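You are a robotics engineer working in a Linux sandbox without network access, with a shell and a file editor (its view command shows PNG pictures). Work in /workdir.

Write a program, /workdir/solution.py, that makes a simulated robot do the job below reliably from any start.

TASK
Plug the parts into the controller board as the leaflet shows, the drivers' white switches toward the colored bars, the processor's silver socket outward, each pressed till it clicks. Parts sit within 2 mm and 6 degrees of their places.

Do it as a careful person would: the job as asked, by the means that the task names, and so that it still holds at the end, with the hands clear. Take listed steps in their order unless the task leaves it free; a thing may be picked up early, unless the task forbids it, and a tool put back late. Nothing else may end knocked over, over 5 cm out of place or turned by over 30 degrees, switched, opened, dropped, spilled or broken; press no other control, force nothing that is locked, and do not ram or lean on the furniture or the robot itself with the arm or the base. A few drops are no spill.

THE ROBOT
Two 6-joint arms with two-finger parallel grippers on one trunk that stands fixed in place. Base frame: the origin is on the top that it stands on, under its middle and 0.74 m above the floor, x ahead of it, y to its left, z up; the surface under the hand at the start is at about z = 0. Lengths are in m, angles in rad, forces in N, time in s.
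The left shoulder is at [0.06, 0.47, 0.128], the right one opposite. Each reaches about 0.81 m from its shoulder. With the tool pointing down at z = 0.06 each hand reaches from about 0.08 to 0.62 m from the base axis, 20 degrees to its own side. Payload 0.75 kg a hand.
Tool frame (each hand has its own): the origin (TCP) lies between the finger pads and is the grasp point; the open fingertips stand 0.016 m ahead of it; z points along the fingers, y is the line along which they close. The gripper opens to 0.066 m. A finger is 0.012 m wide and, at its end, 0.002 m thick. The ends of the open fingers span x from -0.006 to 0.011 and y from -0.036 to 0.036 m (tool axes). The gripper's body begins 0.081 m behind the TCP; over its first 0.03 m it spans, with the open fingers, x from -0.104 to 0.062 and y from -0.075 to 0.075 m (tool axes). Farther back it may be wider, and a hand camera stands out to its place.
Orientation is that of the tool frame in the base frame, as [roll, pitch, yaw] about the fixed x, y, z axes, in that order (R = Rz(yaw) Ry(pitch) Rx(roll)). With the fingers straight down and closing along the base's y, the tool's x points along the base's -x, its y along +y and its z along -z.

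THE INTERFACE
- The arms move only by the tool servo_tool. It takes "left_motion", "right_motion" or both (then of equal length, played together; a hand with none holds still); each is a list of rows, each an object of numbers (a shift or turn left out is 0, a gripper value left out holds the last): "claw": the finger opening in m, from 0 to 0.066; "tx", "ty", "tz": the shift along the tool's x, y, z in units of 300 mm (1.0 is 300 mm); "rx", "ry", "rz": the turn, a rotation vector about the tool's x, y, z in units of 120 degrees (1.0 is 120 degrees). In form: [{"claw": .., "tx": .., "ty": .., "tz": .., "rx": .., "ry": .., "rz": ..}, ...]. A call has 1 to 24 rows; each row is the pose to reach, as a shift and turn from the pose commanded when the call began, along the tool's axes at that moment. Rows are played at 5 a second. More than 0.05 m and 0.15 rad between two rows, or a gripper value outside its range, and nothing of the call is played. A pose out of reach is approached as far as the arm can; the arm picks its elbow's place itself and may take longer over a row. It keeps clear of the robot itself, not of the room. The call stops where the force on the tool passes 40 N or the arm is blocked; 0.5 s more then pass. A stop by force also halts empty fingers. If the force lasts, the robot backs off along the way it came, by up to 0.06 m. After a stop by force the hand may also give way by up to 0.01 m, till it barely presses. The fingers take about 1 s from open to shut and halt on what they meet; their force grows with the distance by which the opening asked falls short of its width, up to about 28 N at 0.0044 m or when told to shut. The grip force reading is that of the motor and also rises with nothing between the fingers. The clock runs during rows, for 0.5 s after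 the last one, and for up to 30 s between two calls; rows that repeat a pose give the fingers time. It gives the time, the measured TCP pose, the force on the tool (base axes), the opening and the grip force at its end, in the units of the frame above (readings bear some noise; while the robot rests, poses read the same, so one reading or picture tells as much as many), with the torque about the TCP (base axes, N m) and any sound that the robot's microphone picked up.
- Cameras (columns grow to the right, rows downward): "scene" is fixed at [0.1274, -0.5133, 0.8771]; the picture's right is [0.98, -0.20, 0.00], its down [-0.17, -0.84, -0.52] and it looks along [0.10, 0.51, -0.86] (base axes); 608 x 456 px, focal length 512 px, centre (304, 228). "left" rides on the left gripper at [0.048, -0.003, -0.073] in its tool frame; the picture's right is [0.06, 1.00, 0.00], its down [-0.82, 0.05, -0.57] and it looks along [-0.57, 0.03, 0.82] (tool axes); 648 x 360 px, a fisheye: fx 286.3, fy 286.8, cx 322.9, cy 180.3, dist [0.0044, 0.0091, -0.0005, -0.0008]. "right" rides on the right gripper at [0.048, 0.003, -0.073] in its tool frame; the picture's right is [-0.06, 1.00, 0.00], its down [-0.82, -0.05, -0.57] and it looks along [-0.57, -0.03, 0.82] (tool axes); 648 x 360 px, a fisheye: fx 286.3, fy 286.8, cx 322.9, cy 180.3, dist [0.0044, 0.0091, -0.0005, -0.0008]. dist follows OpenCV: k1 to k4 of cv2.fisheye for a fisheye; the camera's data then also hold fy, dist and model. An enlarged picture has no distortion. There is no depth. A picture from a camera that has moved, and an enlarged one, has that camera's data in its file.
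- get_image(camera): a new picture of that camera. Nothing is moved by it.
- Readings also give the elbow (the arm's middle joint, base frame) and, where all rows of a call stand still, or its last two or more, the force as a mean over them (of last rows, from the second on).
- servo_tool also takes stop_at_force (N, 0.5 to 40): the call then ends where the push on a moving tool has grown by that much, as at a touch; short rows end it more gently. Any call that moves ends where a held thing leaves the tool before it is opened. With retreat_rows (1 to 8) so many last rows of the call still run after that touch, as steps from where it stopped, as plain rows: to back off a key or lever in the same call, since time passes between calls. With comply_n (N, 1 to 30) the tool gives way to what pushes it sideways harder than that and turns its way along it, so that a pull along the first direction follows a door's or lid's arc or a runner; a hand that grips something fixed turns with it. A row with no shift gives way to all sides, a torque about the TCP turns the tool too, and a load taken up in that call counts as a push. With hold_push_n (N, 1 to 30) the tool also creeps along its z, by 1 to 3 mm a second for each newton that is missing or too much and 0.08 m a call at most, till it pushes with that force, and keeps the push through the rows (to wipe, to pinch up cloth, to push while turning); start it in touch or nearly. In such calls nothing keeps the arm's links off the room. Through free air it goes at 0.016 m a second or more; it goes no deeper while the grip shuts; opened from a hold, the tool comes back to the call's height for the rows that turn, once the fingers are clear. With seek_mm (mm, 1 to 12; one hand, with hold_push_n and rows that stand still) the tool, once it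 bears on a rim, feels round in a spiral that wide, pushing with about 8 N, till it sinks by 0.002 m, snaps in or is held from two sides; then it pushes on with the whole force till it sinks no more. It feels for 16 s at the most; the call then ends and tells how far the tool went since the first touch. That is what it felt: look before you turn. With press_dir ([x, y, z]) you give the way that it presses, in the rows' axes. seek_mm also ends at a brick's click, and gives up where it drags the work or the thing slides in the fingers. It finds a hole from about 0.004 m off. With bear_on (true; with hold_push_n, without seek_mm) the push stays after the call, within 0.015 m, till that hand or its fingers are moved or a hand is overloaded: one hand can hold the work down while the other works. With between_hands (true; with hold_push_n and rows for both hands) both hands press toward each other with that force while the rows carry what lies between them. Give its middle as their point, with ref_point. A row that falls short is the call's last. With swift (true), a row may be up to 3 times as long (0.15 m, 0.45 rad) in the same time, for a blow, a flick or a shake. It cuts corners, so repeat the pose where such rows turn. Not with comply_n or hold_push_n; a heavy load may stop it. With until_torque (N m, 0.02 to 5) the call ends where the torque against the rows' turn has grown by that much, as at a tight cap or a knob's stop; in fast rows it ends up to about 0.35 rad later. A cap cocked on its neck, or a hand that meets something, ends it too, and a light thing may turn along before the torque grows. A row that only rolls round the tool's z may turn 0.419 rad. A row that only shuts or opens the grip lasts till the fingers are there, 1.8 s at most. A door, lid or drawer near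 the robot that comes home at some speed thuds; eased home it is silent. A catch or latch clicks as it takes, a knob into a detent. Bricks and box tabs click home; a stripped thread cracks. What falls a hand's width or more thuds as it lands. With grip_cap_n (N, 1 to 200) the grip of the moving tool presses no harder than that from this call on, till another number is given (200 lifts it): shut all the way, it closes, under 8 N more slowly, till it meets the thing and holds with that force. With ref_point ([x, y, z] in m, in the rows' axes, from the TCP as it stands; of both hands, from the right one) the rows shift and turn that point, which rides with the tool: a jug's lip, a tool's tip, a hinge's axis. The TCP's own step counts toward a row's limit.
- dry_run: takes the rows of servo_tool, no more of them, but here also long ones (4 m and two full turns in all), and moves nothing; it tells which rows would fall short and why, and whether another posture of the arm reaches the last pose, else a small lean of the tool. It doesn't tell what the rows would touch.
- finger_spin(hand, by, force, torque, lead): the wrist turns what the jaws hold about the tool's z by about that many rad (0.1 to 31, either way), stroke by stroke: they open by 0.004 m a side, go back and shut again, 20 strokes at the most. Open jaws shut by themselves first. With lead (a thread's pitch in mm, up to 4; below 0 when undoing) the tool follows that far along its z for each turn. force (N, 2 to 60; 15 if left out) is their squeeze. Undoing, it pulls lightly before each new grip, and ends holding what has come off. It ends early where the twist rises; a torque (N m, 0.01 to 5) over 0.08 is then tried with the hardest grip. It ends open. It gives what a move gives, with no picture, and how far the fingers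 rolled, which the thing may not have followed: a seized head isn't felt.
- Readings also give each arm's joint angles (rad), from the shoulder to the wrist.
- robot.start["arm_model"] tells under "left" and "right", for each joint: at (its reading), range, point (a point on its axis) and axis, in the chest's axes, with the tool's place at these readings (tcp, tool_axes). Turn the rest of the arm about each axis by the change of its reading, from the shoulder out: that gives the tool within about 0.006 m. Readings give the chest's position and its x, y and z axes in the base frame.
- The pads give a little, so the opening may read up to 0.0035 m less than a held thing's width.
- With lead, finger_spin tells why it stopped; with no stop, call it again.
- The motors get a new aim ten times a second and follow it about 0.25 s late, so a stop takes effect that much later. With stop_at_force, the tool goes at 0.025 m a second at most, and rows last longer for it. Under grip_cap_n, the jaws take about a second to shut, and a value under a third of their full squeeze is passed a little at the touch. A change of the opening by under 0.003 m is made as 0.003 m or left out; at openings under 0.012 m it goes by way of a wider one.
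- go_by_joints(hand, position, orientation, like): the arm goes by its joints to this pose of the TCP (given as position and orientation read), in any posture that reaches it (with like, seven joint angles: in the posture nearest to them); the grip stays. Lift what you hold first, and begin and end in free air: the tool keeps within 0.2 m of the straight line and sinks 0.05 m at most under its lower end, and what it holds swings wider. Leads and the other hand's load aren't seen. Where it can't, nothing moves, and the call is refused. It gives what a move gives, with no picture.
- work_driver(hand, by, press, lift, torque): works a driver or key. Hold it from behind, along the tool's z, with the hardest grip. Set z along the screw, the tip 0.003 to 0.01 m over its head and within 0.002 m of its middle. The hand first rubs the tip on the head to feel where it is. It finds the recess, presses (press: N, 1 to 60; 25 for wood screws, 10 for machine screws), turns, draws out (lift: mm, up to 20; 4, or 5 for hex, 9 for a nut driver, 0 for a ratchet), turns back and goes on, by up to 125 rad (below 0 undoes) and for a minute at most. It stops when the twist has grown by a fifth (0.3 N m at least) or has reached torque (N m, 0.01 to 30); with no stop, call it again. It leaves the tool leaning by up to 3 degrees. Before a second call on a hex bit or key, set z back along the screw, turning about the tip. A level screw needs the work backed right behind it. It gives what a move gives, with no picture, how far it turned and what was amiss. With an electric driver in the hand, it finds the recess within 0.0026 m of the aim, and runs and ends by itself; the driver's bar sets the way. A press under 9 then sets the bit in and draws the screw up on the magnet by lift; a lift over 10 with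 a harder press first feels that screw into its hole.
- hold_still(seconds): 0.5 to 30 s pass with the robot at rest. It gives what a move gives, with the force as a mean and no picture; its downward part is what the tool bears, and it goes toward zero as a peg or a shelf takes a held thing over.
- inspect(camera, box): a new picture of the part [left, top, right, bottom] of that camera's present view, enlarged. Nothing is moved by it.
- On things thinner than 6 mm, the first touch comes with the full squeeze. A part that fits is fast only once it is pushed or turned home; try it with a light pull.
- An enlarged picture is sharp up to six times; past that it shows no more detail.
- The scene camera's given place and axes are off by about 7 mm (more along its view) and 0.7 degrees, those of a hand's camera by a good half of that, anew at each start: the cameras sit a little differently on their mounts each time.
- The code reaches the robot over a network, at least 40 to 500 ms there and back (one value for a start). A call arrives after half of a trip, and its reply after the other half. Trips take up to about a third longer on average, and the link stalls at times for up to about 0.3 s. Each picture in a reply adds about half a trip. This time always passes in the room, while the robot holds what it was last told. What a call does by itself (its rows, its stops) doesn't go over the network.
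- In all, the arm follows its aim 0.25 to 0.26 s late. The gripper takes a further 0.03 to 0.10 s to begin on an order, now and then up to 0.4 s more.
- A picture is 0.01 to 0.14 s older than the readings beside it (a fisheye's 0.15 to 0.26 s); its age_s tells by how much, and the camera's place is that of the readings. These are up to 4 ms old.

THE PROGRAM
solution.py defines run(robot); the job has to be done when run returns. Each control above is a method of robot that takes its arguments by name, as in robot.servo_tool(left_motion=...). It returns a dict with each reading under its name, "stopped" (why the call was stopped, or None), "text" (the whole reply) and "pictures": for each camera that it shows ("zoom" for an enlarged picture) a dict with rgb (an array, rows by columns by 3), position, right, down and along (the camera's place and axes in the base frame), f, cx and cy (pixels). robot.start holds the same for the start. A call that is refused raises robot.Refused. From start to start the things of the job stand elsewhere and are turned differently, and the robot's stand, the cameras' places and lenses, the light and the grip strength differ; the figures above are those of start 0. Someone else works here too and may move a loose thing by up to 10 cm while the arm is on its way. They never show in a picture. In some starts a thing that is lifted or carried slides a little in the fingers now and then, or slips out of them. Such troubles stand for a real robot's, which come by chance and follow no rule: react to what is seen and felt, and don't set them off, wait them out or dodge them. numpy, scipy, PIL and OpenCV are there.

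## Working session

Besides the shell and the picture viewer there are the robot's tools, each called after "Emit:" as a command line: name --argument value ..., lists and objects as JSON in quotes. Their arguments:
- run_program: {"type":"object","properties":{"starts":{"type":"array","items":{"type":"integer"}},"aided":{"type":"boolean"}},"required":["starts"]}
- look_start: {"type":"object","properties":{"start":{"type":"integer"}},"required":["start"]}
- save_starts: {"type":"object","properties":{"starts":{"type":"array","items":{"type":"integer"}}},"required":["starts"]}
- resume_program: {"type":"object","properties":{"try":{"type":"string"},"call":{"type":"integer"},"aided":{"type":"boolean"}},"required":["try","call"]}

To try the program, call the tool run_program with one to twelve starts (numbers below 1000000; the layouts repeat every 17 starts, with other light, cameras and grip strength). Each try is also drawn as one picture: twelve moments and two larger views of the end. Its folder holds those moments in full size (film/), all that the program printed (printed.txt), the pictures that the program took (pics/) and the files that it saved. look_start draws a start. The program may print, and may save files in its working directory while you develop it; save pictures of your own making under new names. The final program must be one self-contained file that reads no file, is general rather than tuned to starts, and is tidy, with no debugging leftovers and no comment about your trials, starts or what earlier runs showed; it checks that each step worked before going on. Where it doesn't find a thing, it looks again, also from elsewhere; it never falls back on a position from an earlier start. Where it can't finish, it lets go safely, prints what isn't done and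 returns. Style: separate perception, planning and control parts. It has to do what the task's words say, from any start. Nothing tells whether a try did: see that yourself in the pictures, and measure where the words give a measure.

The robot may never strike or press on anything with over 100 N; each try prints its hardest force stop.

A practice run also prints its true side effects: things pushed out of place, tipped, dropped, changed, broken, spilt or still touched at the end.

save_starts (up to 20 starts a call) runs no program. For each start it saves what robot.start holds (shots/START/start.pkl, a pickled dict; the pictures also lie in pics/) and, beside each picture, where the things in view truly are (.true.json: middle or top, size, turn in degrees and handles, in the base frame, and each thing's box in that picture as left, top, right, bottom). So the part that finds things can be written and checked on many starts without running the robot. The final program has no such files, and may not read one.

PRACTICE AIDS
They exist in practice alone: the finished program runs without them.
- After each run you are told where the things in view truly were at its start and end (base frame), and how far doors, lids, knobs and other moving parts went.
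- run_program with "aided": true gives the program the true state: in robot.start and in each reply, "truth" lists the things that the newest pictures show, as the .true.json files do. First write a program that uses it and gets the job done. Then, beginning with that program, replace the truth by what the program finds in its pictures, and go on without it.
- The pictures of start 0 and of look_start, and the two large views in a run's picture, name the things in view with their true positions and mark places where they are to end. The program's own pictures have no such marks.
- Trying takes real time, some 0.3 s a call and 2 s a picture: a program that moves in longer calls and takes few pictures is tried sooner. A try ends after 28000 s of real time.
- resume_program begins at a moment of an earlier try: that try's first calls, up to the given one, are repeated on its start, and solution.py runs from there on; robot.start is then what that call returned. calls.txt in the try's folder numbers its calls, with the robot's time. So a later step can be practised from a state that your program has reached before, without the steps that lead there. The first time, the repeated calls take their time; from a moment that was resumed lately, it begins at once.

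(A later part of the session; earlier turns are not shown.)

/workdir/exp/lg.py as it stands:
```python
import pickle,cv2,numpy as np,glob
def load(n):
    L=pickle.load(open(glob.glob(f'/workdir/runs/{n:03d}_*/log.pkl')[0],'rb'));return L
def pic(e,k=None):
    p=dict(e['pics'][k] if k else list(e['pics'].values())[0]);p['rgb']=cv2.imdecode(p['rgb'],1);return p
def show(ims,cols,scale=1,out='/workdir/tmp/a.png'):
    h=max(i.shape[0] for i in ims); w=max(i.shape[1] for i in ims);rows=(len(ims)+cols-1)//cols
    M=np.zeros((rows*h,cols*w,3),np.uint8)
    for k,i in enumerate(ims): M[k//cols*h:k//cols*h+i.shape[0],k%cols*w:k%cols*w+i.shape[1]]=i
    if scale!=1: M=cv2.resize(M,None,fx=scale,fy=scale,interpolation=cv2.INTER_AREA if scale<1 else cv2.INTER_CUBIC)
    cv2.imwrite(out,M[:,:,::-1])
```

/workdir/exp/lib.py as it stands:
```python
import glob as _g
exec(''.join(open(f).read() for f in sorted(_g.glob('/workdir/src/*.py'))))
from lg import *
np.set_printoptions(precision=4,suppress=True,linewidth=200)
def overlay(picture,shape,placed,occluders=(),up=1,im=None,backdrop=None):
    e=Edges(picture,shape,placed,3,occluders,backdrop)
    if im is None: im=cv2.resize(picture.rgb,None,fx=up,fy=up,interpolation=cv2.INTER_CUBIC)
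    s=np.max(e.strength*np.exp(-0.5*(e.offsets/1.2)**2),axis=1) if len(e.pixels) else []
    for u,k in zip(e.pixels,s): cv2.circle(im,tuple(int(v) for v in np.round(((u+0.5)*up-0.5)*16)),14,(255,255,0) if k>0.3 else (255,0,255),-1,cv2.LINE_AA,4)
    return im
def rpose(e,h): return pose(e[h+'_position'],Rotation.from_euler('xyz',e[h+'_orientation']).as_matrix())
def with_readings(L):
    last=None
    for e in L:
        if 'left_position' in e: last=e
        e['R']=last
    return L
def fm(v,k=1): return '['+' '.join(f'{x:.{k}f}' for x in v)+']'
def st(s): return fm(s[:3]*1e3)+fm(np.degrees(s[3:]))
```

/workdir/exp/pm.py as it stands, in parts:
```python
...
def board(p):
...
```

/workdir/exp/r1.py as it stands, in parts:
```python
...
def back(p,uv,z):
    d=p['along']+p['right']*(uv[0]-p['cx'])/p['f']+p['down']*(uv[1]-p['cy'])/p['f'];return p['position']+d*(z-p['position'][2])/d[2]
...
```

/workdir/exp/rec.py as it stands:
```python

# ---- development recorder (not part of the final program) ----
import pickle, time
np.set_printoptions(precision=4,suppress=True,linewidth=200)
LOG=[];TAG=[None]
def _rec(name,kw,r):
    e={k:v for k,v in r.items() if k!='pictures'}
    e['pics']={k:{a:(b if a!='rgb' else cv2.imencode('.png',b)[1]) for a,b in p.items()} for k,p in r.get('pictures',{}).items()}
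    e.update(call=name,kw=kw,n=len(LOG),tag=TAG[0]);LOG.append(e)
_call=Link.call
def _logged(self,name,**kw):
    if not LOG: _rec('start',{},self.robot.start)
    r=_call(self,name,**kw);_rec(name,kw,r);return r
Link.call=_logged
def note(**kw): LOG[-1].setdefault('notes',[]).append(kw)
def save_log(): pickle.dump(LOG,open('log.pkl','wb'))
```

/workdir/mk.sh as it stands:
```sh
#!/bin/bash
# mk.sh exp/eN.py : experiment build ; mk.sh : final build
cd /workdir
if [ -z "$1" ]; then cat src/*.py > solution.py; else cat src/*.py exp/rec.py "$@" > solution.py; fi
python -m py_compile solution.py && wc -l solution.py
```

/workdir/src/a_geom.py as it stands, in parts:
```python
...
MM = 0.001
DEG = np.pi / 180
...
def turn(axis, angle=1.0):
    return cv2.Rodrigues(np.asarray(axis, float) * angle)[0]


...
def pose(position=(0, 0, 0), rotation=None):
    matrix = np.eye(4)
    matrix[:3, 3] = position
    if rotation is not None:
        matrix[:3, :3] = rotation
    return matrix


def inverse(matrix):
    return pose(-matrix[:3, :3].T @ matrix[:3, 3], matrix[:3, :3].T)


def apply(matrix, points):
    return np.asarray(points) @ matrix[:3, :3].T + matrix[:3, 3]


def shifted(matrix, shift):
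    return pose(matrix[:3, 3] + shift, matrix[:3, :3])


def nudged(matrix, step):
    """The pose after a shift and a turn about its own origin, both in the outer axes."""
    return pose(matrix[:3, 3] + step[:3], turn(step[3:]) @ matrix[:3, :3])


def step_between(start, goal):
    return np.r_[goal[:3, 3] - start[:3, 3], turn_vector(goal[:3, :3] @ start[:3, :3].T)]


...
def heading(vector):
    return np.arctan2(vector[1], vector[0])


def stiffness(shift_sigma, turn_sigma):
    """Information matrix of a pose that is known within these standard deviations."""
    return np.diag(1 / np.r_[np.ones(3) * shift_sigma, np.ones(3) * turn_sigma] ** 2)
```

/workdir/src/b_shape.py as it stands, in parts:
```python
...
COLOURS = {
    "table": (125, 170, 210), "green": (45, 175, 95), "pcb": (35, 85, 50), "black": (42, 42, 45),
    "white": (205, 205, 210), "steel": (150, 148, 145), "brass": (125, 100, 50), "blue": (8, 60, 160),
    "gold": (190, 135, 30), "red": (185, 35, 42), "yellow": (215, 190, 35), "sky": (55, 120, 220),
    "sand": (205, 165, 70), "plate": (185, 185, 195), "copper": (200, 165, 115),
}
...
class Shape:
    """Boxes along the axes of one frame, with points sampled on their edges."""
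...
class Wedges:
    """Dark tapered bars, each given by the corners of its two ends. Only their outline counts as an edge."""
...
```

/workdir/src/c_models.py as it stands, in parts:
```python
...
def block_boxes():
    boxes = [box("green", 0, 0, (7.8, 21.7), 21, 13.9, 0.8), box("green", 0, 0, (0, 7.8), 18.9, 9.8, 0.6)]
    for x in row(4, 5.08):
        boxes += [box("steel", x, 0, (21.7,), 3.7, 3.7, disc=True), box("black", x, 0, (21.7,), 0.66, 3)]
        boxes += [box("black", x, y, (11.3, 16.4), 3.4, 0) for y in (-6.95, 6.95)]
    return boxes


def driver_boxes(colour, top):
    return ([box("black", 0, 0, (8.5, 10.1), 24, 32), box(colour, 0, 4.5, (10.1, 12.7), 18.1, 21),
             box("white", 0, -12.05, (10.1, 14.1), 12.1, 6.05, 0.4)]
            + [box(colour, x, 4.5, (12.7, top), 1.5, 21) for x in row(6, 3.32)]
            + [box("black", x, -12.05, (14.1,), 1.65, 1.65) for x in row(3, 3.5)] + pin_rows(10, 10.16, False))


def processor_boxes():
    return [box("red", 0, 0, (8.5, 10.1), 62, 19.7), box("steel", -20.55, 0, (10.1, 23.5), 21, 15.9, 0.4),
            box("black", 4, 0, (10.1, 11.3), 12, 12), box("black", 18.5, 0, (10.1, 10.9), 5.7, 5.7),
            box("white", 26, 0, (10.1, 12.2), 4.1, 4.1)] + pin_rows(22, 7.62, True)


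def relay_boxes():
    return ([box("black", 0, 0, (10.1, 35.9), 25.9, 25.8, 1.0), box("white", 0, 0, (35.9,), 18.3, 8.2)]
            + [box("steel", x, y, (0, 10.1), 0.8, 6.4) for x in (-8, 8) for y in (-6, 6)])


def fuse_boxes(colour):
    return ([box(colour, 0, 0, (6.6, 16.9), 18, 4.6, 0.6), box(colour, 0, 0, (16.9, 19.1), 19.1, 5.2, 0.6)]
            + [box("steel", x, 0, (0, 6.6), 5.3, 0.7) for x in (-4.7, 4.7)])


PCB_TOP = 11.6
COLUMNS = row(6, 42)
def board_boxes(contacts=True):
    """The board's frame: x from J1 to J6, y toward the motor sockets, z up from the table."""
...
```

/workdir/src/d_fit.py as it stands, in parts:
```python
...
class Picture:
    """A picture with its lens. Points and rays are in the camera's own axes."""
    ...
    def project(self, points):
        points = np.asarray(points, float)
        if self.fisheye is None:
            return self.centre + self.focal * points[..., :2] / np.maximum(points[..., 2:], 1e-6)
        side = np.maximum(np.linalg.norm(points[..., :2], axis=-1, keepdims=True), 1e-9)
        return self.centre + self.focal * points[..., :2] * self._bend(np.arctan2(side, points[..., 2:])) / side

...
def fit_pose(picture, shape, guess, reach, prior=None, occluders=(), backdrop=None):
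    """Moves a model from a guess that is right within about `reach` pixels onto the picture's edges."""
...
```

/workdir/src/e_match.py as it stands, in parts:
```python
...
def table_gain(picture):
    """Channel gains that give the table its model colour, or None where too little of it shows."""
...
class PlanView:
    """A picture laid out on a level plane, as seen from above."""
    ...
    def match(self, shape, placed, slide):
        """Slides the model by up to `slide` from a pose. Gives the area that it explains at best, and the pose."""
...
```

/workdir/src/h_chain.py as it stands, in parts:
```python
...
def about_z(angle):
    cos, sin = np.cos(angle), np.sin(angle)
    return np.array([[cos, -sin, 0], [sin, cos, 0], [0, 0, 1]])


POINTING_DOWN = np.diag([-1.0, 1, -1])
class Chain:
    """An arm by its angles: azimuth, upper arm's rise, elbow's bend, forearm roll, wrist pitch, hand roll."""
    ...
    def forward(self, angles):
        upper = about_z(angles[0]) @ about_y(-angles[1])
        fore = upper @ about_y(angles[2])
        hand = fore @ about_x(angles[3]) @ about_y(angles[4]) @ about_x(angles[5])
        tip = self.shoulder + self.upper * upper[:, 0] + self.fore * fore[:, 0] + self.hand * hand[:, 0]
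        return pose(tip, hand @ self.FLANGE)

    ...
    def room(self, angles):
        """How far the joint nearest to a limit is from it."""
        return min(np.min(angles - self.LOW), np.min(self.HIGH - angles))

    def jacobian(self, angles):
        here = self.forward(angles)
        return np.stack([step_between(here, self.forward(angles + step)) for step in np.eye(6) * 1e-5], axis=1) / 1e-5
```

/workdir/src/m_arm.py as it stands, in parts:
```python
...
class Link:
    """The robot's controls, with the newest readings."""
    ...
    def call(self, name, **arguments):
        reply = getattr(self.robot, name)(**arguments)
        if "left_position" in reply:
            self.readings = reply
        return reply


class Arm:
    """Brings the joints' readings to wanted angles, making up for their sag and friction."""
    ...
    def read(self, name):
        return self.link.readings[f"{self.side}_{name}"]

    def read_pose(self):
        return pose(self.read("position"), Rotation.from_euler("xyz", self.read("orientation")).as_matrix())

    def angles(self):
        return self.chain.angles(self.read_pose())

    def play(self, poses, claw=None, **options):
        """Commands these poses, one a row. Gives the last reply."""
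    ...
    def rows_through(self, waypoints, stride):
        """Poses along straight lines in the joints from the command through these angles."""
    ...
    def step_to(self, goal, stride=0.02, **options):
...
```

```bash
cd /workdir
cat >> src/c_models.py <<'EOF'


BOARD = Shape(board_boxes(), spacing=1.5)
PLAIN_BOARD = Shape(board_boxes(contacts=False), spacing=3)

FINGERTIP = np.array([3.5, 0, 16]) * MM


def fingers(opening, length=0.04):
    """Both fingers in the tool's frame. They toe in, so it is their tips that hold a thing."""
    def end(side, back):
        low_x, high_x = -1.5 * MM - 0.373 * back, 8.56 * MM + 0.188 * back
        inner, outer = opening / 2 - 0.12 * MM + 0.103 * back, opening / 2 + 1.33 * MM + 0.456 * back
        return np.array([(x, side * y, FINGERTIP[2] - back)
                         for x, y in ((low_x, inner), (high_x, inner), (high_x, outer), (low_x, outer))])
    return Wedges([(end(side, 0), end(side, length)) for side in (-1, 1)], sampled=0.85)
EOF
cat > src/f_calib.py <<'EOF'


# ======================================================================================
# Perception: where the hands and their cameras truly are
# ======================================================================================

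def carried(steps, lever):
    """Shifts and turns (columns) about one point, restated for a point that lies `lever` away."""
    return np.vstack([steps[:3] + np.cross(steps[3:].T, lever).T, steps[3:]])


def turned_twice(rotation):
    return np.kron(np.eye(2), rotation)


@dataclass
class Sighting:
    side: str
    angles: np.ndarray
    fit: Fit
    target: object            # "fingers", "board", or the pose in which a part rests on the table


class Calibration:
    """Solves for each arm's joint offsets and camera mount, and for the board's place, from all sightings."""

    OFFSET_SIGMA = np.array([0.6, 0.8, 1.0, 3, 3, 3]) * DEG
    MOUNT_SIGMA = np.r_[np.full(3, 5 * MM), np.full(3, 0.4 * DEG)]
    ARM_NOISE = np.r_[np.full(3, 0.7 * MM), np.full(3, 0.2 * DEG)]
    PLANAR, LEVEL = [0, 1, 5], [2, 3, 4]

    def __init__(self, chains, mounts):
        self.chains, self.stated_mounts, self.mounts = chains, mounts, dict(mounts)
        self.offsets = {side: np.zeros(6) for side in chains}
        self.columns = {side: slice(12 * n, 12 * n + 12) for n, side in enumerate(chains)}
        self.board, self.sightings = None, []
        self._solve()

    def tool(self, side, angles):
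        return self.chains[side].forward(angles + self.offsets[side])

    def camera(self, side, angles):
        return self.tool(side, angles) @ self.mounts[side]

    def angles_for(self, side, tool):
        """What the joints have to read for the tool to be truly at this pose."""
        return self.chains[side].angles(tool) - self.offsets[side]

    def _slopes(self, side, angles, point, on_board):
        """How a thing seen at this point moves with the unknowns, less the board's own motion."""
        tool = self.tool(side, angles)
        slopes = np.zeros((6, 27))
        slopes[:, self.columns[side]] = np.hstack([
            carried(self.chains[side].jacobian(angles + self.offsets[side]), point - tool[:3, 3]),
            carried(turned_twice(tool[:3, :3]), point - apply(tool, self.mounts[side][:3, 3]))])
        if on_board:
            slopes[self.PLANAR, [24, 25, 26]] = -1
        return slopes

    def spread(self, side, angles, point, on_board=False):
        """The covariance, in the camera's axes, of where a thing known to be at this point will show."""
        slopes = turned_twice(self.camera(side, angles)[:3, :3].T) @ self._slopes(side, angles, point, on_board)
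        return slopes @ self.covariance @ slopes.T + np.diag((2 * self.ARM_NOISE) ** 2)

    def learn(self, side, angles, fit, target):
        self.sightings.append(Sighting(side, angles, fit, target))
        for _ in range(2 if len(self.sightings) < 20 else 1):
            self._solve()

    def _equations(self, sighting):
        side, target = sighting.side, sighting.target
        noise = np.linalg.inv(sighting.fit.information + stiffness(1, 3))
        if isinstance(target, str) and target == "fingers":
            mount = self.mounts[side]
            seen, axes = mount @ sighting.fit.pose, turned_twice(mount[:3, :3])
            slopes = np.zeros((6, 27))
            slopes[:, self.columns[side]][:, 6:] = carried(np.eye(6), seen[:3, 3] - mount[:3, 3])
            floor = np.r_[np.full(3, 0.1 * MM), np.full(3, 0.5 * DEG)]
            return step_between(seen, np.eye(4)), slopes, axes @ noise @ axes.T + np.diag(floor ** 2)
        camera, on_board = self.camera(side, sighting.angles), isinstance(target, str)
        seen, axes = camera @ sighting.fit.pose, turned_twice(camera[:3, :3])
        rows = list(range(6)) if on_board else self.LEVEL
        miss = step_between(seen, self.board if on_board else levelled(seen, target))
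        noise = axes @ noise @ axes.T * (1 if on_board else 4) + np.diag(self.ARM_NOISE ** 2)
        return miss[rows], self._slopes(side, sighting.angles, seen[:3, 3], on_board)[rows], noise[np.ix_(rows, rows)]

    def _solve(self):
        weights = 1 / np.r_[np.tile(np.r_[self.OFFSET_SIGMA, self.MOUNT_SIGMA], 2), 0.05, 0.05, 0.2] ** 2
        normal, push = np.diag(weights), np.zeros(27)
        for side, columns in self.columns.items():
            push[columns] = weights[columns] * np.r_[-self.offsets[side], step_between(self.mounts[side], self.stated_mounts[side])]
        for sighting in self.sightings:
            miss, slopes, noise = self._equations(sighting)
            trust = np.linalg.inv(noise)
            trust /= np.sqrt(1 + miss @ trust @ miss / 25) if len(self.sightings) > 8 else 1
            normal += slopes.T @ trust @ slopes
            push += slopes.T @ trust @ miss
        self.covariance = np.linalg.inv(normal)
        step = self.covariance @ push
        for side, columns in self.columns.items():
            self.offsets[side] = self.offsets[side] + step[columns][:6]
            self.mounts[side] = nudged(self.mounts[side], step[columns][6:])
        if self.board is not None:
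            self.board = nudged(self.board, np.r_[step[24:26], 0, 0, 0, step[26]])
EOF
python - <<'EOF'
s=open('/workdir/src/a_geom.py').read()
s+='''

def levelled(seen, rest):
    """The pose `rest` slid and turned on the table so as to lie nearest to `seen`."""
    relative = seen[:3, :3] @ rest[:3, :3].T
    yaw = np.arctan2(relative[1, 0] - relative[0, 1], relative[0, 0] + relative[1, 1])
    return pose((seen[0, 3], seen[1, 3], rest[2, 3]), turn(Z, yaw) @ rest[:3, :3])
'''
open('/workdir/src/a_geom.py','w').write(s)
EOF
cat > exp/tc.py <<'EOF'
from lib import *
import time
L=with_readings(load(6));S=L[0]
ch={h:Chain(S['arm_model'][h],np.array(S['chest position'])) for h in('left','right')}
C=Calibration(ch,{h:inverse(rpose(S,h))@Picture(pic(S,h)).stated_pose for h in ch})
TAB=np.array(COLOURS['table'],float)
for h in ch:
    p=Picture(pic(S,h));T=inverse(C.mounts[h]);F=fingers(S[h+'_width'])
    f=max((fit_pose(p,F,shifted(T,np.array([a,b,0])*MM),10,stiffness(0.005,0.4*DEG),backdrop=TAB) for a in(-4,0,4) for b in(-5,0,5)),key=lambda f:f.support)
    C.learn(h,None,f,'fingers')
C.board=pose([0.337,0.011,0],turn(Z,-np.pi/2))
for e in L:
    if e['tag']!='board':continue
    h=e['kw']['camera'];p=Picture(pic(e));q=ch[h].angles(rpose(e['R'],h));t=time.time()
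    cam=C.camera(h,q);occ=[(fingers(e['R'][h+'_width'],0.075),inverse(C.mounts[h]))]
    cov=C.spread(h,q,C.board[:3,3],True);sd=np.sqrt(np.trace(cov[:3,:3]))
    g=inverse(cam)@C.board
    if sd>0.005:
        gain=table_gain(p);pv=PlanView(p,cam,np.ones(3) if gain is None else gain,C.board[:3,3]+[0,0,0.015],0.22,0.002,occ)
        sc,B=max((pv.match(PLAIN_BOARD,C.board@pose(rotation=turn(Z,a*DEG)),0.03) for a in(-6,-3,0,3,6)),key=lambda m:m[0]);g=inverse(cam)@B
    f=fit_pose(p,BOARD,g,20 if sd>0.005 else 8,np.linalg.inv(cov*4),occ)
    print(h,f'sd {sd*1e3:.1f} sup {f.support:.2f} n {f.count}',st(step_between(C.board,cam@f.pose)),f'{time.time()-t:.1f}s')
    if f.support>0.55: C.learn(h,q,f,'board')
for h in ch: print(h,fm(np.degrees(C.offsets[h]),2),st(step_between(C.stated_mounts[h],C.mounts[h])))
print(C.board[:3,3],np.degrees(heading(C.board[:3,0])))
EOF
cd exp; python tc.py
```

```text
left sd 74.3 sup 0.82 n 1858 [-7.5 3.3 3.4][-0.9 4.0 6.0] 0.4s
left sd 5.5 sup 0.88 n 2619 [6.2 4.5 0.2][0.1 -0.1 0.0] 0.4s
left sd 2.6 sup 0.86 n 2638 [0.0 0.1 -0.3][0.2 -0.1 0.1] 0.1s
left sd 2.6 sup 0.84 n 2000 [0.2 0.1 -0.2][0.1 0.1 -0.0] 0.1s
left sd 2.9 sup 0.85 n 2324 [-0.1 0.0 -0.4][-0.2 0.0 0.3] 0.1s
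left sd 2.6 sup 0.83 n 2362 [0.3 0.2 -0.3][0.2 0.1 -0.1] 0.1s
left sd 2.5 sup 0.85 n 1893 [0.4 -0.3 0.0][-0.1 0.1 -0.1] 0.1s
left sd 2.5 sup 0.84 n 2258 [0.3 0.4 0.1][0.1 0.1 -0.0] 0.2s
left sd 2.5 sup 0.87 n 3078 [0.4 0.4 0.1][0.1 0.1 0.0] 0.2s
left sd 2.5 sup 0.87 n 1612 [-0.0 0.5 -0.1][-0.0 0.3 0.0] 0.1s
left sd 2.5 sup 0.85 n 1896 [-0.0 0.3 -0.4][0.0 0.1 -0.1] 0.1s
left sd 2.5 sup 0.87 n 2162 [0.4 -0.2 0.4][-0.0 0.1 -0.1] 0.1s
left sd 2.5 sup 0.83 n 2057 [-0.1 -0.2 0.0][-0.1 0.1 -0.0] 0.1s
left sd 2.5 sup 0.87 n 2282 [-0.0 -0.2 -0.0][-0.0 -0.0 0.1] 0.1s
left sd 2.5 sup 0.84 n 1378 [-0.6 0.1 -0.2][-0.1 0.1 0.1] 0.1s
left sd 2.5 sup 0.82 n 3021 [-0.1 0.0 -0.2][0.0 -0.0 -0.0] 0.2s
left sd 2.5 sup 0.86 n 2844 [-0.3 -0.1 0.1][-0.0 -0.0 0.1] 0.2s
left sd 2.5 sup 0.81 n 2430 [-0.1 -0.1 -0.2][0.1 -0.1 -0.0] 0.1s
right sd 27.2 sup 0.86 n 2296 [-13.1 -21.5 -2.2][-2.7 1.0 -0.1] 0.4s
right sd 4.4 sup 0.83 n 2453 [-0.5 -1.4 0.1][0.2 -0.1 -0.0] 0.1s
right sd 2.7 sup 0.84 n 1791 [-0.2 -0.2 -0.4][-0.2 0.1 0.0] 0.1s
right sd 2.7 sup 0.17 n 2188 [-1.4 -1.1 -0.9][-0.1 1.0 -1.2] 0.1s
right sd 2.6 sup 0.12 n 1855 [-0.1 0.2 0.3][-0.4 1.6 -0.2] 0.1s
right sd 2.8 sup 0.23 n 2673 [-1.2 -0.3 -0.1][-1.4 1.4 0.6] 0.1s
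right sd 2.6 sup 0.14 n 1867 [0.1 0.7 -0.6][-1.2 -1.2 0.3] 0.1s
right sd 2.6 sup 0.84 n 2485 [-0.1 0.5 0.0][0.1 -0.2 0.0] 0.1s
right sd 2.5 sup 0.79 n 2957 [0.1 0.4 -0.2][0.0 -0.1 0.0] 0.2s
right sd 2.5 sup 0.84 n 2250 [-0.4 0.1 -0.2][0.1 0.0 0.0] 0.1s
right sd 2.6 sup 0.83 n 1641 [0.6 -0.2 0.1][-0.1 -0.2 0.0] 0.1s
right sd 2.6 sup 0.71 n 3015 [0.2 0.3 0.3][-0.1 0.1 0.0] 0.2s
right sd 2.5 sup 0.79 n 2680 [0.4 0.5 0.6][0.0 -0.0 -0.0] 0.1s
right sd 2.5 sup 0.82 n 1833 [0.1 -0.1 0.4][0.1 -0.0 0.1] 0.1s
right sd 2.5 sup 0.84 n 1441 [0.6 -0.4 -0.1][-0.1 -0.0 -0.1] 0.1s
right sd 2.5 sup 0.82 n 1214 [-0.2 -0.2 -0.0][0.1 0.0 0.0] 0.1s
right sd 2.5 sup 0.85 n 1433 [-0.2 0.3 0.0][0.1 0.1 -0.0] 0.1s
right sd 2.5 sup 0.81 n 1639 [-0.1 -0.1 0.3][0.5 0.2 0.4] 0.1s
left [-1.03 -0.18 0.28 3.88 -2.15 4.25] [0.5 -0.1 4.8][0.1 0.0 0.1]
right [0.07 -0.19 -0.22 0.72 -2.89 0.67] [-1.9 -1.2 6.2][-0.0 -0.1 0.0]
[0.3428 0.0133 0.    ] -89.69860870538555
```

```bash
cd /workdir; cat >> src/c_models.py <<'EOF'


@dataclass(frozen=True, eq=False)
class Kind:
    name: str
    shape: Shape
    symmetric: bool           # whether it also fits its socket turned by half a turn
    mouth: float              # the socket's height over the circuit board
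    stroke: float             # how far the part goes into the socket


BLOCK = Kind("terminal block", Shape(block_boxes()), True, 9 * MM, 7.8 * MM)
BLUE_DRIVER = Kind("blue driver", Shape(driver_boxes("blue", 27.1)), False, 8.5 * MM, 6 * MM)
GOLD_DRIVER = Kind("gold driver", Shape(driver_boxes("gold", 22.1)), False, 8.5 * MM, 6 * MM)
PROCESSOR = Kind("processor", Shape(processor_boxes()), False, 8.5 * MM, 6 * MM)
RED_FUSE = Kind("red fuse", Shape(fuse_boxes("red"), 0.5), True, 9 * MM, 6.6 * MM)
YELLOW_FUSE = Kind("yellow fuse", Shape(fuse_boxes("yellow"), 0.5), True, 9 * MM, 6.6 * MM)
RELAY = Kind("relay", Shape(relay_boxes()), True, 11 * MM, 10.1 * MM)


@dataclass(frozen=True, eq=False)
class Slot:
    name: str
    kind: Kind
    x: float
    y: float

    def seat(self, height=0.0):
        """The part's pose on the board, this far above being home."""
        return pose((self.x * MM, self.y * MM, PCB_TOP * MM + self.kind.mouth - self.kind.stroke + height))


LEAFLET_STEPS = [
    [Slot(f"MOTOR {n + 1}", BLOCK, x, 58) for n, x in enumerate(COLUMNS)],
    [Slot(f"J{n + 1}", BLUE_DRIVER, COLUMNS[n], 8) for n in range(3)],
    [Slot(f"J{n + 1}", GOLD_DRIVER, COLUMNS[n], 8) for n in range(3, 6)],
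    [Slot("the processor's socket", PROCESSOR, -80, -48)],
    [Slot("10 A", RED_FUSE, 0, -48), Slot("20 A", YELLOW_FUSE, 44, -48)],
    [Slot("the relay's socket", RELAY, 100, -48)],
]
EOF
cat > exp/pp.py <<'EOF'
TAB=np.array(COLOURS['table'],float)
class PP:
    def __init__(s,robot):
        s.link=Link(robot);s.A={h:Arm(s.link,h) for h in('left','right')};S=robot.start
        s.lens={h:Picture(S['pictures'][h]) for h in s.A}
        s.C=C=Calibration({h:a.chain for h,a in s.A.items()},{h:inverse(a.read_pose())@s.lens[h].stated_pose for h,a in s.A.items()})
        for h in s.A:
            T=inverse(C.mounts[h]);F=fingers(S[h+'_width'])
            f=max((fit_pose(s.lens[h],F,shifted(T,np.array([a,b,0])*MM),10,stiffness(0.005,0.4*DEG),backdrop=TAB) for a in(-4,0,4) for b in(-5,0,5)),key=lambda f:f.support)
            C.learn(h,None,f,'fingers')
        s.truth=S['truth'];s.seated=[]
    def tool(s,h): return s.C.tool(h,s.A[h].angles())
    def cam(s,h): return s.C.camera(h,s.A[h].angles())
    def go(s,h,Ts,claw=None,stride=0.03,hold=2):
        a=s.A[h];qs=[s.C.angles_for(h,T) for T in Ts]
        for q in qs: assert a.chain.room(q)>0,q
        ps=a.rows_through([q+[0,0.003,-0.003,0,0,0] for q in qs],stride);r=a.play(ps+ps[-1:]*hold,claw)
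        if r['stopped']: print('STOP',r['stopped'])
        return r
    def occ(s,h): return [(fingers(s.A[h].read('width'),0.075),inverse(s.C.mounts[h]))]
    def zoom(s,h,P,rad):
        v=apply(inverse(s.cam(h)),P);u=s.lens[h].project(v);k=min(rad/np.linalg.norm(v)*286,150)
        box=[int(max(0,u[0]-k)),int(max(0,u[1]-k)),int(min(648,u[0]+k)),int(min(360,u[1]+k))]
        return Picture(s.link.call('inspect',camera=h,box=box)['pictures']['zoom'])
    def see_board(s,h,p=None,occ=()):
        C=s.C;q=s.A[h].angles();cam=s.cam(h);occ=s.occ(h)+list(occ)+[(k.shape,inverse(cam)@C.board@T) for k,T in s.seated]
        if p is None: p=Picture(s.link.call('inspect',camera=h,box=[162,0,486,180])['pictures']['zoom'])
        cov=C.spread(h,q,C.board[:3,3],True);sd=np.sqrt(np.trace(cov[:3,:3]));g=inverse(cam)@C.board
        if sd>0.005:
            gain=table_gain(p);pv=PlanView(p,cam,np.ones(3) if gain is None else gain,C.board[:3,3]+[0,0,0.015],0.22,0.002,occ)
            sc,B=max((pv.match(PLAIN_BOARD,C.board@pose(rotation=turn(Z,a*DEG)),0.03) for a in(-6,-3,0,3,6)),key=lambda m:m[0]);g=inverse(cam)@B
        f=fit_pose(p,BOARD,g,20 if sd>0.005 else 8,np.linalg.inv(cov*4),occ);B=cam@f.pose
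        note(what='board',sup=f.support,pose=f.pose,d=step_between(C.board,B))
        if f.support>0.55: C.learn(h,q,f,'board')
        return f
    def see_part(s,h,kind,P,rest=np.eye(4),rad=0.04):
        p=s.zoom(h,P,rad);cam=s.cam(h);occ=s.occ(h);gain=table_gain(p)
        pv=PlanView(p,cam,np.ones(3) if gain is None else gain,P,0.08,0.001,occ)
        ms=sorted((pv.match(kind.shape,pose([P[0],P[1],0],turn(Z,a*DEG))@rest,0.015) for a in range(0,180 if kind.symmetric and rest[2,2]>0.9 else 360,10)),key=lambda m:-m[0])[:3]
        R=turned_twice(cam[:3,:3].T);prior=R@stiffness([0.01,0.01,0.002],[0.01,0.01,0.3])@R.T
        f=max((fit_pose(p,kind.shape,inverse(cam)@m[1],16,prior,occ,TAB) for m in ms),key=lambda f:f.support)
        W=cam@f.pose;note(what='part',kind=kind.name,sup=f.support,pose=f.pose,d=step_between(levelled(W,rest),W));return W,f
    def see_held(s,h,kind,held,p=None,reach=16):
        if p is None: p=s.zoom(h,apply(s.tool(h)@held,kind.shape.middle),0.03)
        M=s.C.mounts[h];f=fit_pose(p,kind.shape,inverse(M)@held,reach,stiffness(0.003,0.08),s.occ(h))
        note(what='held',kind=kind.name,sup=f.support,pose=f.pose,d=step_between(held,M@f.pose),width=s.A[h].read('width'));return M@f.pose
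    def freeze(s,h):
        a=s.A[h];return a.angles()+(a.lag[1]+a.lag[-1])/2
    def coarse(s,h,T,n=2):
        for k in range(n): s.A[h].step_to(s.C.angles_for(h,T))
    def fine(s,h,held,goal,tol=0.25*MM,n=7):
        """line up the shoulder arc of the part's origin with the goal, by the wrist joints"""
        a=s.A[h];base=s.freeze(h);lagw=np.array([0.004,0.001,0.003]);W=[3,4,5]
        for k in range(n):
            q=a.angles();T=s.C.tool(h,q);P=T@held;J=carried(a.chain.jacobian(q+s.C.offsets[h]),P[:3,3]-T[:3,3])
            d=step_between(P,goal);x=np.linalg.solve(J[np.ix_([0,1,2,5],[1,3,4,5])],d[[0,1,2,5]])
            lat=d[:2]-J[:2,1]*d[2]/J[2,1];note(what='fine',k=k,lat=lat,d=d,x=x,q=q,c=a.chain.angles(a.command))
            if np.linalg.norm(lat)<tol and abs(d[5])<0.5*DEG: return True
            if k>0: lagw=aim[W]-q[W]
            aim=base.copy();aim[W]=q[W]+x[1:]+lagw;back=aim.copy();back[W]-=0.025
            a.play([a.chain.forward(v) for v in [back,back,back,(back+aim)/2,aim,aim,aim]])
        return False
EOF
cat > exp/e6.py <<'EOF'
def grip_pose(point,close_dir,cam_dir):
    # tool pose in the part frame, fingers along -z
    R=np.c_[cam_dir,np.cross(-Z,cam_dir),-Z];return pose(np.array(point)*MM-R@FINGERTIP,R)
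def one(s,h,kind,slot,P,grips,offset,seek=False):
    a=s.A[h];C=s.C;TAG[0]=slot.name
    az=heading(P-a.chain.shoulder);R=about_z(az)@POINTING_DOWN
    s.go(h,[shifted(s.tool(h),[0,0,max(0,0.1-s.tool(h)[2,3])]),pose([*(P+R[:,0]*0.01)[:2],0.1],R),pose([*(P+R[:,0]*0.01)[:2],0.07],R)],0.05,hold=3)
    W,f=s.see_part(h,kind,P);seat=C.board@slot.seat()
    opts=[]
    for G,w in grips:
        for flip in ((0,np.pi) if kind.symmetric else (0,)):
            S=seat@pose(rotation=turn(Z,flip));q1=C.angles_for(h,W@G);q2=C.angles_for(h,S@G)
            opts.append((max(abs(q1[5]),abs(q2[5])),G,w,S))
    _,G,w,S=min(opts,key=lambda o:o[0]);flip=inverse(seat)@S
    s.go(h,[shifted(W@G,[0,0,0.03])],w+0.014,hold=4)
    W,f=s.see_part(h,kind,apply(W,kind.shape.middle),rad=0.03)
    if kind.symmetric and (inverse(W@G)@s.tool(h))[0,0]<0: W=W@pose(rotation=turn(Z,np.pi))
    s.coarse(h,shifted(W@G,[0,0,0.012]),1);s.coarse(h,W@G,2);note(what='atgrip',d=step_between(W@G,s.tool(h)))
    a.play([a.command]*6,0.0);held=inverse(s.tool(h))@W
    held=s.see_held(h,kind,held)
    s.go(h,[shifted(s.tool(h),[0,0,0.05])]);held=s.see_held(h,kind,held)
    mouth=lambda:shifted(C.board@slot.seat(kind.stroke)@flip,C.board[:3,:3]@np.array(offset)*MM)
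    s.go(h,[shifted(mouth(),[0,0,0.04])@inverse(held),shifted(mouth(),[0,0,0.015])@inverse(held)])
    p=s.zoom(h,mouth()[:3,3]+[0,0,0.01],0.05);held=s.see_held(h,kind,held,p);s.see_board(h,p,[(kind.shape,inverse(C.mounts[h])@held)])
    s.coarse(h,shifted(mouth(),[0,0,0.004])@inverse(held),2);s.fine(h,held,mouth())
    p=s.zoom(h,mouth()[:3,3]+[0,0,0.005],0.04);held=s.see_held(h,kind,held,p,8);cam=s.cam(h);f=s.see_board(h,p,[(kind.shape,inverse(C.mounts[h])@held)])
    fix=cam@f.pose@inverse(C.board);goal=fix@mouth();s.fine(h,held,goal)
    home=fix@C.board@slot.seat()@flip
    def state(r,what):
        d=step_between(home,s.tool(h)@held);note(what=what,d=np.r_[C.board[:3,:3].T@d[:3],C.board[:3,:3].T@d[3:]],force=a.read('force'),text=r['text'] if r['stopped'] or 'click' in r['text'] or 'sound' in r['text'] else '',c=a.chain.angles(a.command)-a.angles());return d
    aim=s.freeze(h);aim[1]=a.angles()[1]-0.006;f0=None
    for k in range(16):
        aim[1]-=0.004;r=a.play([a.chain.forward(aim)]*3);d=state(r,'push')
        if d[2]<kind.stroke-0.002 or aim[1]-a.angles()[1]<-0.018: break
    p=s.zoom(h,home[:3,3]+[0,0,0.01],0.03);held=s.see_held(h,kind,held,p,8);f0=a.read('force')[2]
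    for k in range(14):
        r=a.play([shifted(a.command,[0,0,-0.002])]*3);d=state(r,'push2')
        if r['stopped'] or 'click' in r['text'] or abs(a.read('force')[2])>30: break
    p=s.zoom(h,home[:3,3]+[0,0,0.01],0.03);held=s.see_held(h,kind,held,p,12);state(r,'end')
    s.coarse(h,s.tool(h),1);a.play([a.chain.forward(s.freeze(h))]*3);a.play([a.command]*5,w+0.012)
    s.go(h,[shifted(s.tool(h),[0,0,0.03])])
    p=s.zoom(h,home[:3,3]+[0,0,0.01],0.04);cam=s.cam(h);g=fit_pose(p,kind.shape,inverse(cam)@home,16,stiffness(0.003,0.08),s.occ(h));f=s.see_board(h,p,[(kind.shape,g.pose)])
    note(what='seated',sup=g.support,d=step_between(slot.seat()@flip,inverse(f.pose)@g.pose));s.seated.append((kind,slot.seat()))
def setup(robot):
    s=PP(robot);s.C.board=pose([0.3428,0.0133,0],turn(Z,-89.7*DEG))
    for h,y in(('left',1),('right',-1)): s.go(h,[pose([0.3,0.35*y,0.2],POINTING_DOWN)])
    for h,y in(('left',1),('right',-1)):
        for yaw,p in((0,[0.35,0.03*y,0.12]),(1.2*y,[0.33,0.0,0.1]),(-1.6*y,[0.33,0.02*y,0.09])):
            s.go(h,[pose(p,about_z(yaw)@POINTING_DOWN)]);s.see_board(h)
        s.go(h,[pose([0.3,0.35*y,0.15],POINTING_DOWN)])
    return s
def where(s,name,k): return np.array([t['centre'] for t in s.truth if name in t['name']][k])
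def gr(z,axis,w,at=(0,0)): return [(grip_pose([*at,z],None,sg*np.array(axis,float)),w*MM) for sg in(1,-1)]
def run(robot):
    try:
        s=setup(robot);M=LEAFLET_STEPS[0]
        one(s,'right',BLOCK,M[5],where(s,'block',0),gr(12.7,X,13.9),(0,0,0))
        one(s,'right',BLOCK,M[4],where(s,'block',3),gr(12.7,X,13.9),(0,1,0))
        one(s,'right',BLOCK,M[3],where(s,'block',2),gr(12.7,Y,21),(1.8,0,0))
        s.go('right',[shifted(s.tool('right'),[0,0,0.05]),pose([0.3,-0.35,0.15],POINTING_DOWN)])
        one(s,'left',BLUE_DRIVER,LEAFLET_STEPS[1][0],where(s,'blue',0),gr(17,Y,18.1,(0,4.5)),(0,0,0))
        one(s,'left',GOLD_DRIVER,LEAFLET_STEPS[2][0],where(s,'gold',0),gr(13.5,Y,18.1,(0,4.5)),(1.0,0,0))
    finally: save_log()
EOF
./mk.sh exp/pp.py exp/e6.py
```

```text
942 solution.py
```

Emit:
run_program --starts '[2]' --aided true

```text
start 2: the program crashed; ended at 282 s after 185 calls; force stops 0; side effects: none; picture: runs/009_start2/film.png
truly, at the start (base frame, m): blue stepper driver middle [0.475, 0.295, 0.014], turned -124.0 degrees; green terminal block middle [0.364, -0.186, 0.011], turned -124.0 degrees; blue stepper driver middle [0.545, 0.357, 0.014], turned -21.0 degrees; green terminal block middle [0.46, -0.085, 0.011], turned -120.0 degrees; blue stepper driver middle [0.098, 0.064, 0.014], turned -60.0 degrees; green terminal block middle [0.149, -0.206, 0.011], turned -41.0 degrees; gold stepper driver middle [0.408, 0.279, 0.011], turned -66.0 degrees; green terminal block middle [0.357, -0.231, 0.011], turned 98.0 degrees; gold stepper driver middle [0.341, 0.314, 0.011], turned -29.0 degrees; green terminal block middle [0.57, -0.257, 0.011], turned 159.0 degrees; gold stepper driver middle [0.198, 0.108, 0.011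], turned -103.0 degrees; green terminal block middle [0.526, -0.265, 0.011], turned -119.0 degrees; red processor module middle [0.169, 0.293, 0.012], turned 88.0 degrees; black relay middle [0.267, -0.23, 0.018], turned 171.0 degrees; red fuse middle [0.129, -0.038, 0.002], turned 102.0 degrees; yellow fuse middle [0.23, 0.227, 0.002], turned 54.0 degrees
truly, at the end (base frame, m): blue stepper driver middle [0.475, 0.295, 0.014], turned -124.0 degrees; green terminal block middle [0.392, -0.093, 0.028], turned -92.0 degrees; blue stepper driver middle [0.545, 0.357, 0.014], turned -21.0 degrees; green terminal block middle [0.46, -0.085, 0.011], turned -120.0 degrees; blue stepper driver middle [0.098, 0.064, 0.014], turned -60.0 degrees; green terminal block middle [0.393, -0.011, 0.025], turned -90.0 degrees; gold stepper driver middle [0.408, 0.279, 0.011], turned -66.0 degrees; green terminal block middle [0.49, -0.047, 0.007], turned 87.0 degrees; gold stepper driver middle [0.341, 0.314, 0.011], turned -29.0 degrees; green terminal block middle [0.57, -0.257, 0.011], turned 159.0 degrees; gold stepper driver middle [0.198, 0.108, 0.011], turned -103.0 degrees; green terminal block middle [0.526, -0.265, 0.011], turned -119.0 degrees; red processor module middle [0.169, 0.293, 0.012], turned 88.0 degrees; black relay middle [0.267, -0.23, 0.018], turned 171.0 degrees; red fuse middle [0.129, -0.038, 0.002], turned 102.0 degrees; yellow fuse middle [0.23, 0.227, 0.002], turned 54.0 degrees
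Traceback (most recent call last):
  File "solution.py", line 939, in run
    s.go('right',[shifted(s.tool('right'),[0,0,0.05]),pose([0.3,-0.35,0.15],POINTING_DOWN)])
    ~~~~^^^^^^^^^^^^^^^^^^^^^^^^^^^^^^^^^^^^^^^^^^^^^^^^^^^^^^^^^^^^^^^^^^^^^^^^^^^^^^^^^^^^
  File "solution.py", line 833, in go
    for q in qs: assert a.chain.room(q)>0,q
                        ^^^^^^^^^^^^^^^^^
AssertionError: [ 0.9253  0.33    0.0493 -0.0017  1.9192  0.9092]
```

```bash
cd /workdir/exp
cat > nt.py <<'EOF'
from lib import *
import sys
L=load(int(sys.argv[1]));only=sys.argv[2:] ;tag=None
for e in L:
    if e['tag']!=tag: tag=e['tag'];print('==',tag)
    for n in e.get('notes',[]):
        if only and n['what'] not in only: continue
        out=[str(e['n']),n['what']]
        for k,v in n.items():
            if k in('what','pose','q','x','kind'): continue
            if k=='d': out.append(st(v))
            elif k=='lat': out.append('lat'+fm(v*1e3,2))
            elif k=='c': out.append('lag'+fm((v-n.get('q',0))*1e3,0))
            elif k=='force': out.append('F'+fm(v))
            elif k=='text': out.append(' / '.join(l for l in v.split('\n') if not l.startswith(('left','right','chest','time'))))
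            elif k=='width': out.append(f'w={v*1e3:.1f}')
            elif isinstance(v,float): out.append(f'{k}={v:.2f}')
            else: out.append(f'{k}={v}')
        print(' '.join(out))
EOF
python nt.py 9
```

```text
Traceback (most recent call last):
  File "/workdir/exp/nt.py", line 1, in <module>
    from lib import *
  File "/workdir/exp/lib.py", line 2, in <module>
    exec(''.join(open(f).read() for f in sorted(_g.glob('/workdir/src/*.py'))))
    ~~~~^^^^^^^^^^^^^^^^^^^^^^^^^^^^^^^^^^^^^^^^^^^^^^^^^^^^^^^^^^^^^^^^^^^^^^^
  File "<string>", line 6, in <module>
    from ._kdtree import *
    from ._ckdtree import cKDTree, cKDTreeNode  # type: ignore[import-not-found]
    ^^^^^^^^^^^^^^^^^^^^^^^^^^^^^^^^^^^^^^^^^^
  File "scipy/spatial/_ckdtree.pyx", line 11, in init scipy.spatial._ckdtree
    from ._base import *
    from ._sputils import (asmatrix, check_reshape_kwargs, check_shape,
                           get_sum_dtype, isdense, isscalarlike, _todata,
                           matrix, validateaxis, getdtype, is_pydata_spmatrix)
    from scipy._lib._util import np_long, np_ulong
    from scipy._lib._array_api import (Array, array_namespace, is_lazy_array,
                                       is_numpy, is_marray, xp_result_device,
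                                       xp_size, xp_result_type)
    from scipy._lib.array_api_compat import (
    ...<11 lines>...
    )
    from numpy import *  # noqa: F403  # pyright: ignore[reportWildcardImportFromLibrary]
    ^^^^^^^^^^^^^^^^^^^
  File "<frozen importlib._bootstrap>", line 1418, in _handle_fromlist
  File "<frozen importlib._bootstrap>", line 1420, in _handle_fromlist
    import numpy.f2py as f2py
    from . import diagnose, f2py2e
    from . import (
    ...<8 lines>...
    )
    from .crackfortran import markoutercomma
    from pathlib import Path
    from ._local import *
    import ntpath
  File "<frozen importlib._bootstrap>", line 1360, in _find_and_load
  File "<frozen importlib._bootstrap>", line 1331, in _find_and_load_unlocked
  File "<frozen importlib._bootstrap>", line 935, in _load_unlocked
  File "<frozen importlib._bootstrap>", line 1176, in exec_module
  File "<frozen ntpath>", line 172, in <module>
  File "/workdir/exp/nt.py", line 3, in <module>
    L=load(int(sys.argv[1]));only=sys.argv[2:] ;tag=None
      ^^^^
NameError: name 'load' is not defined. Did you mean: 'float'?
```

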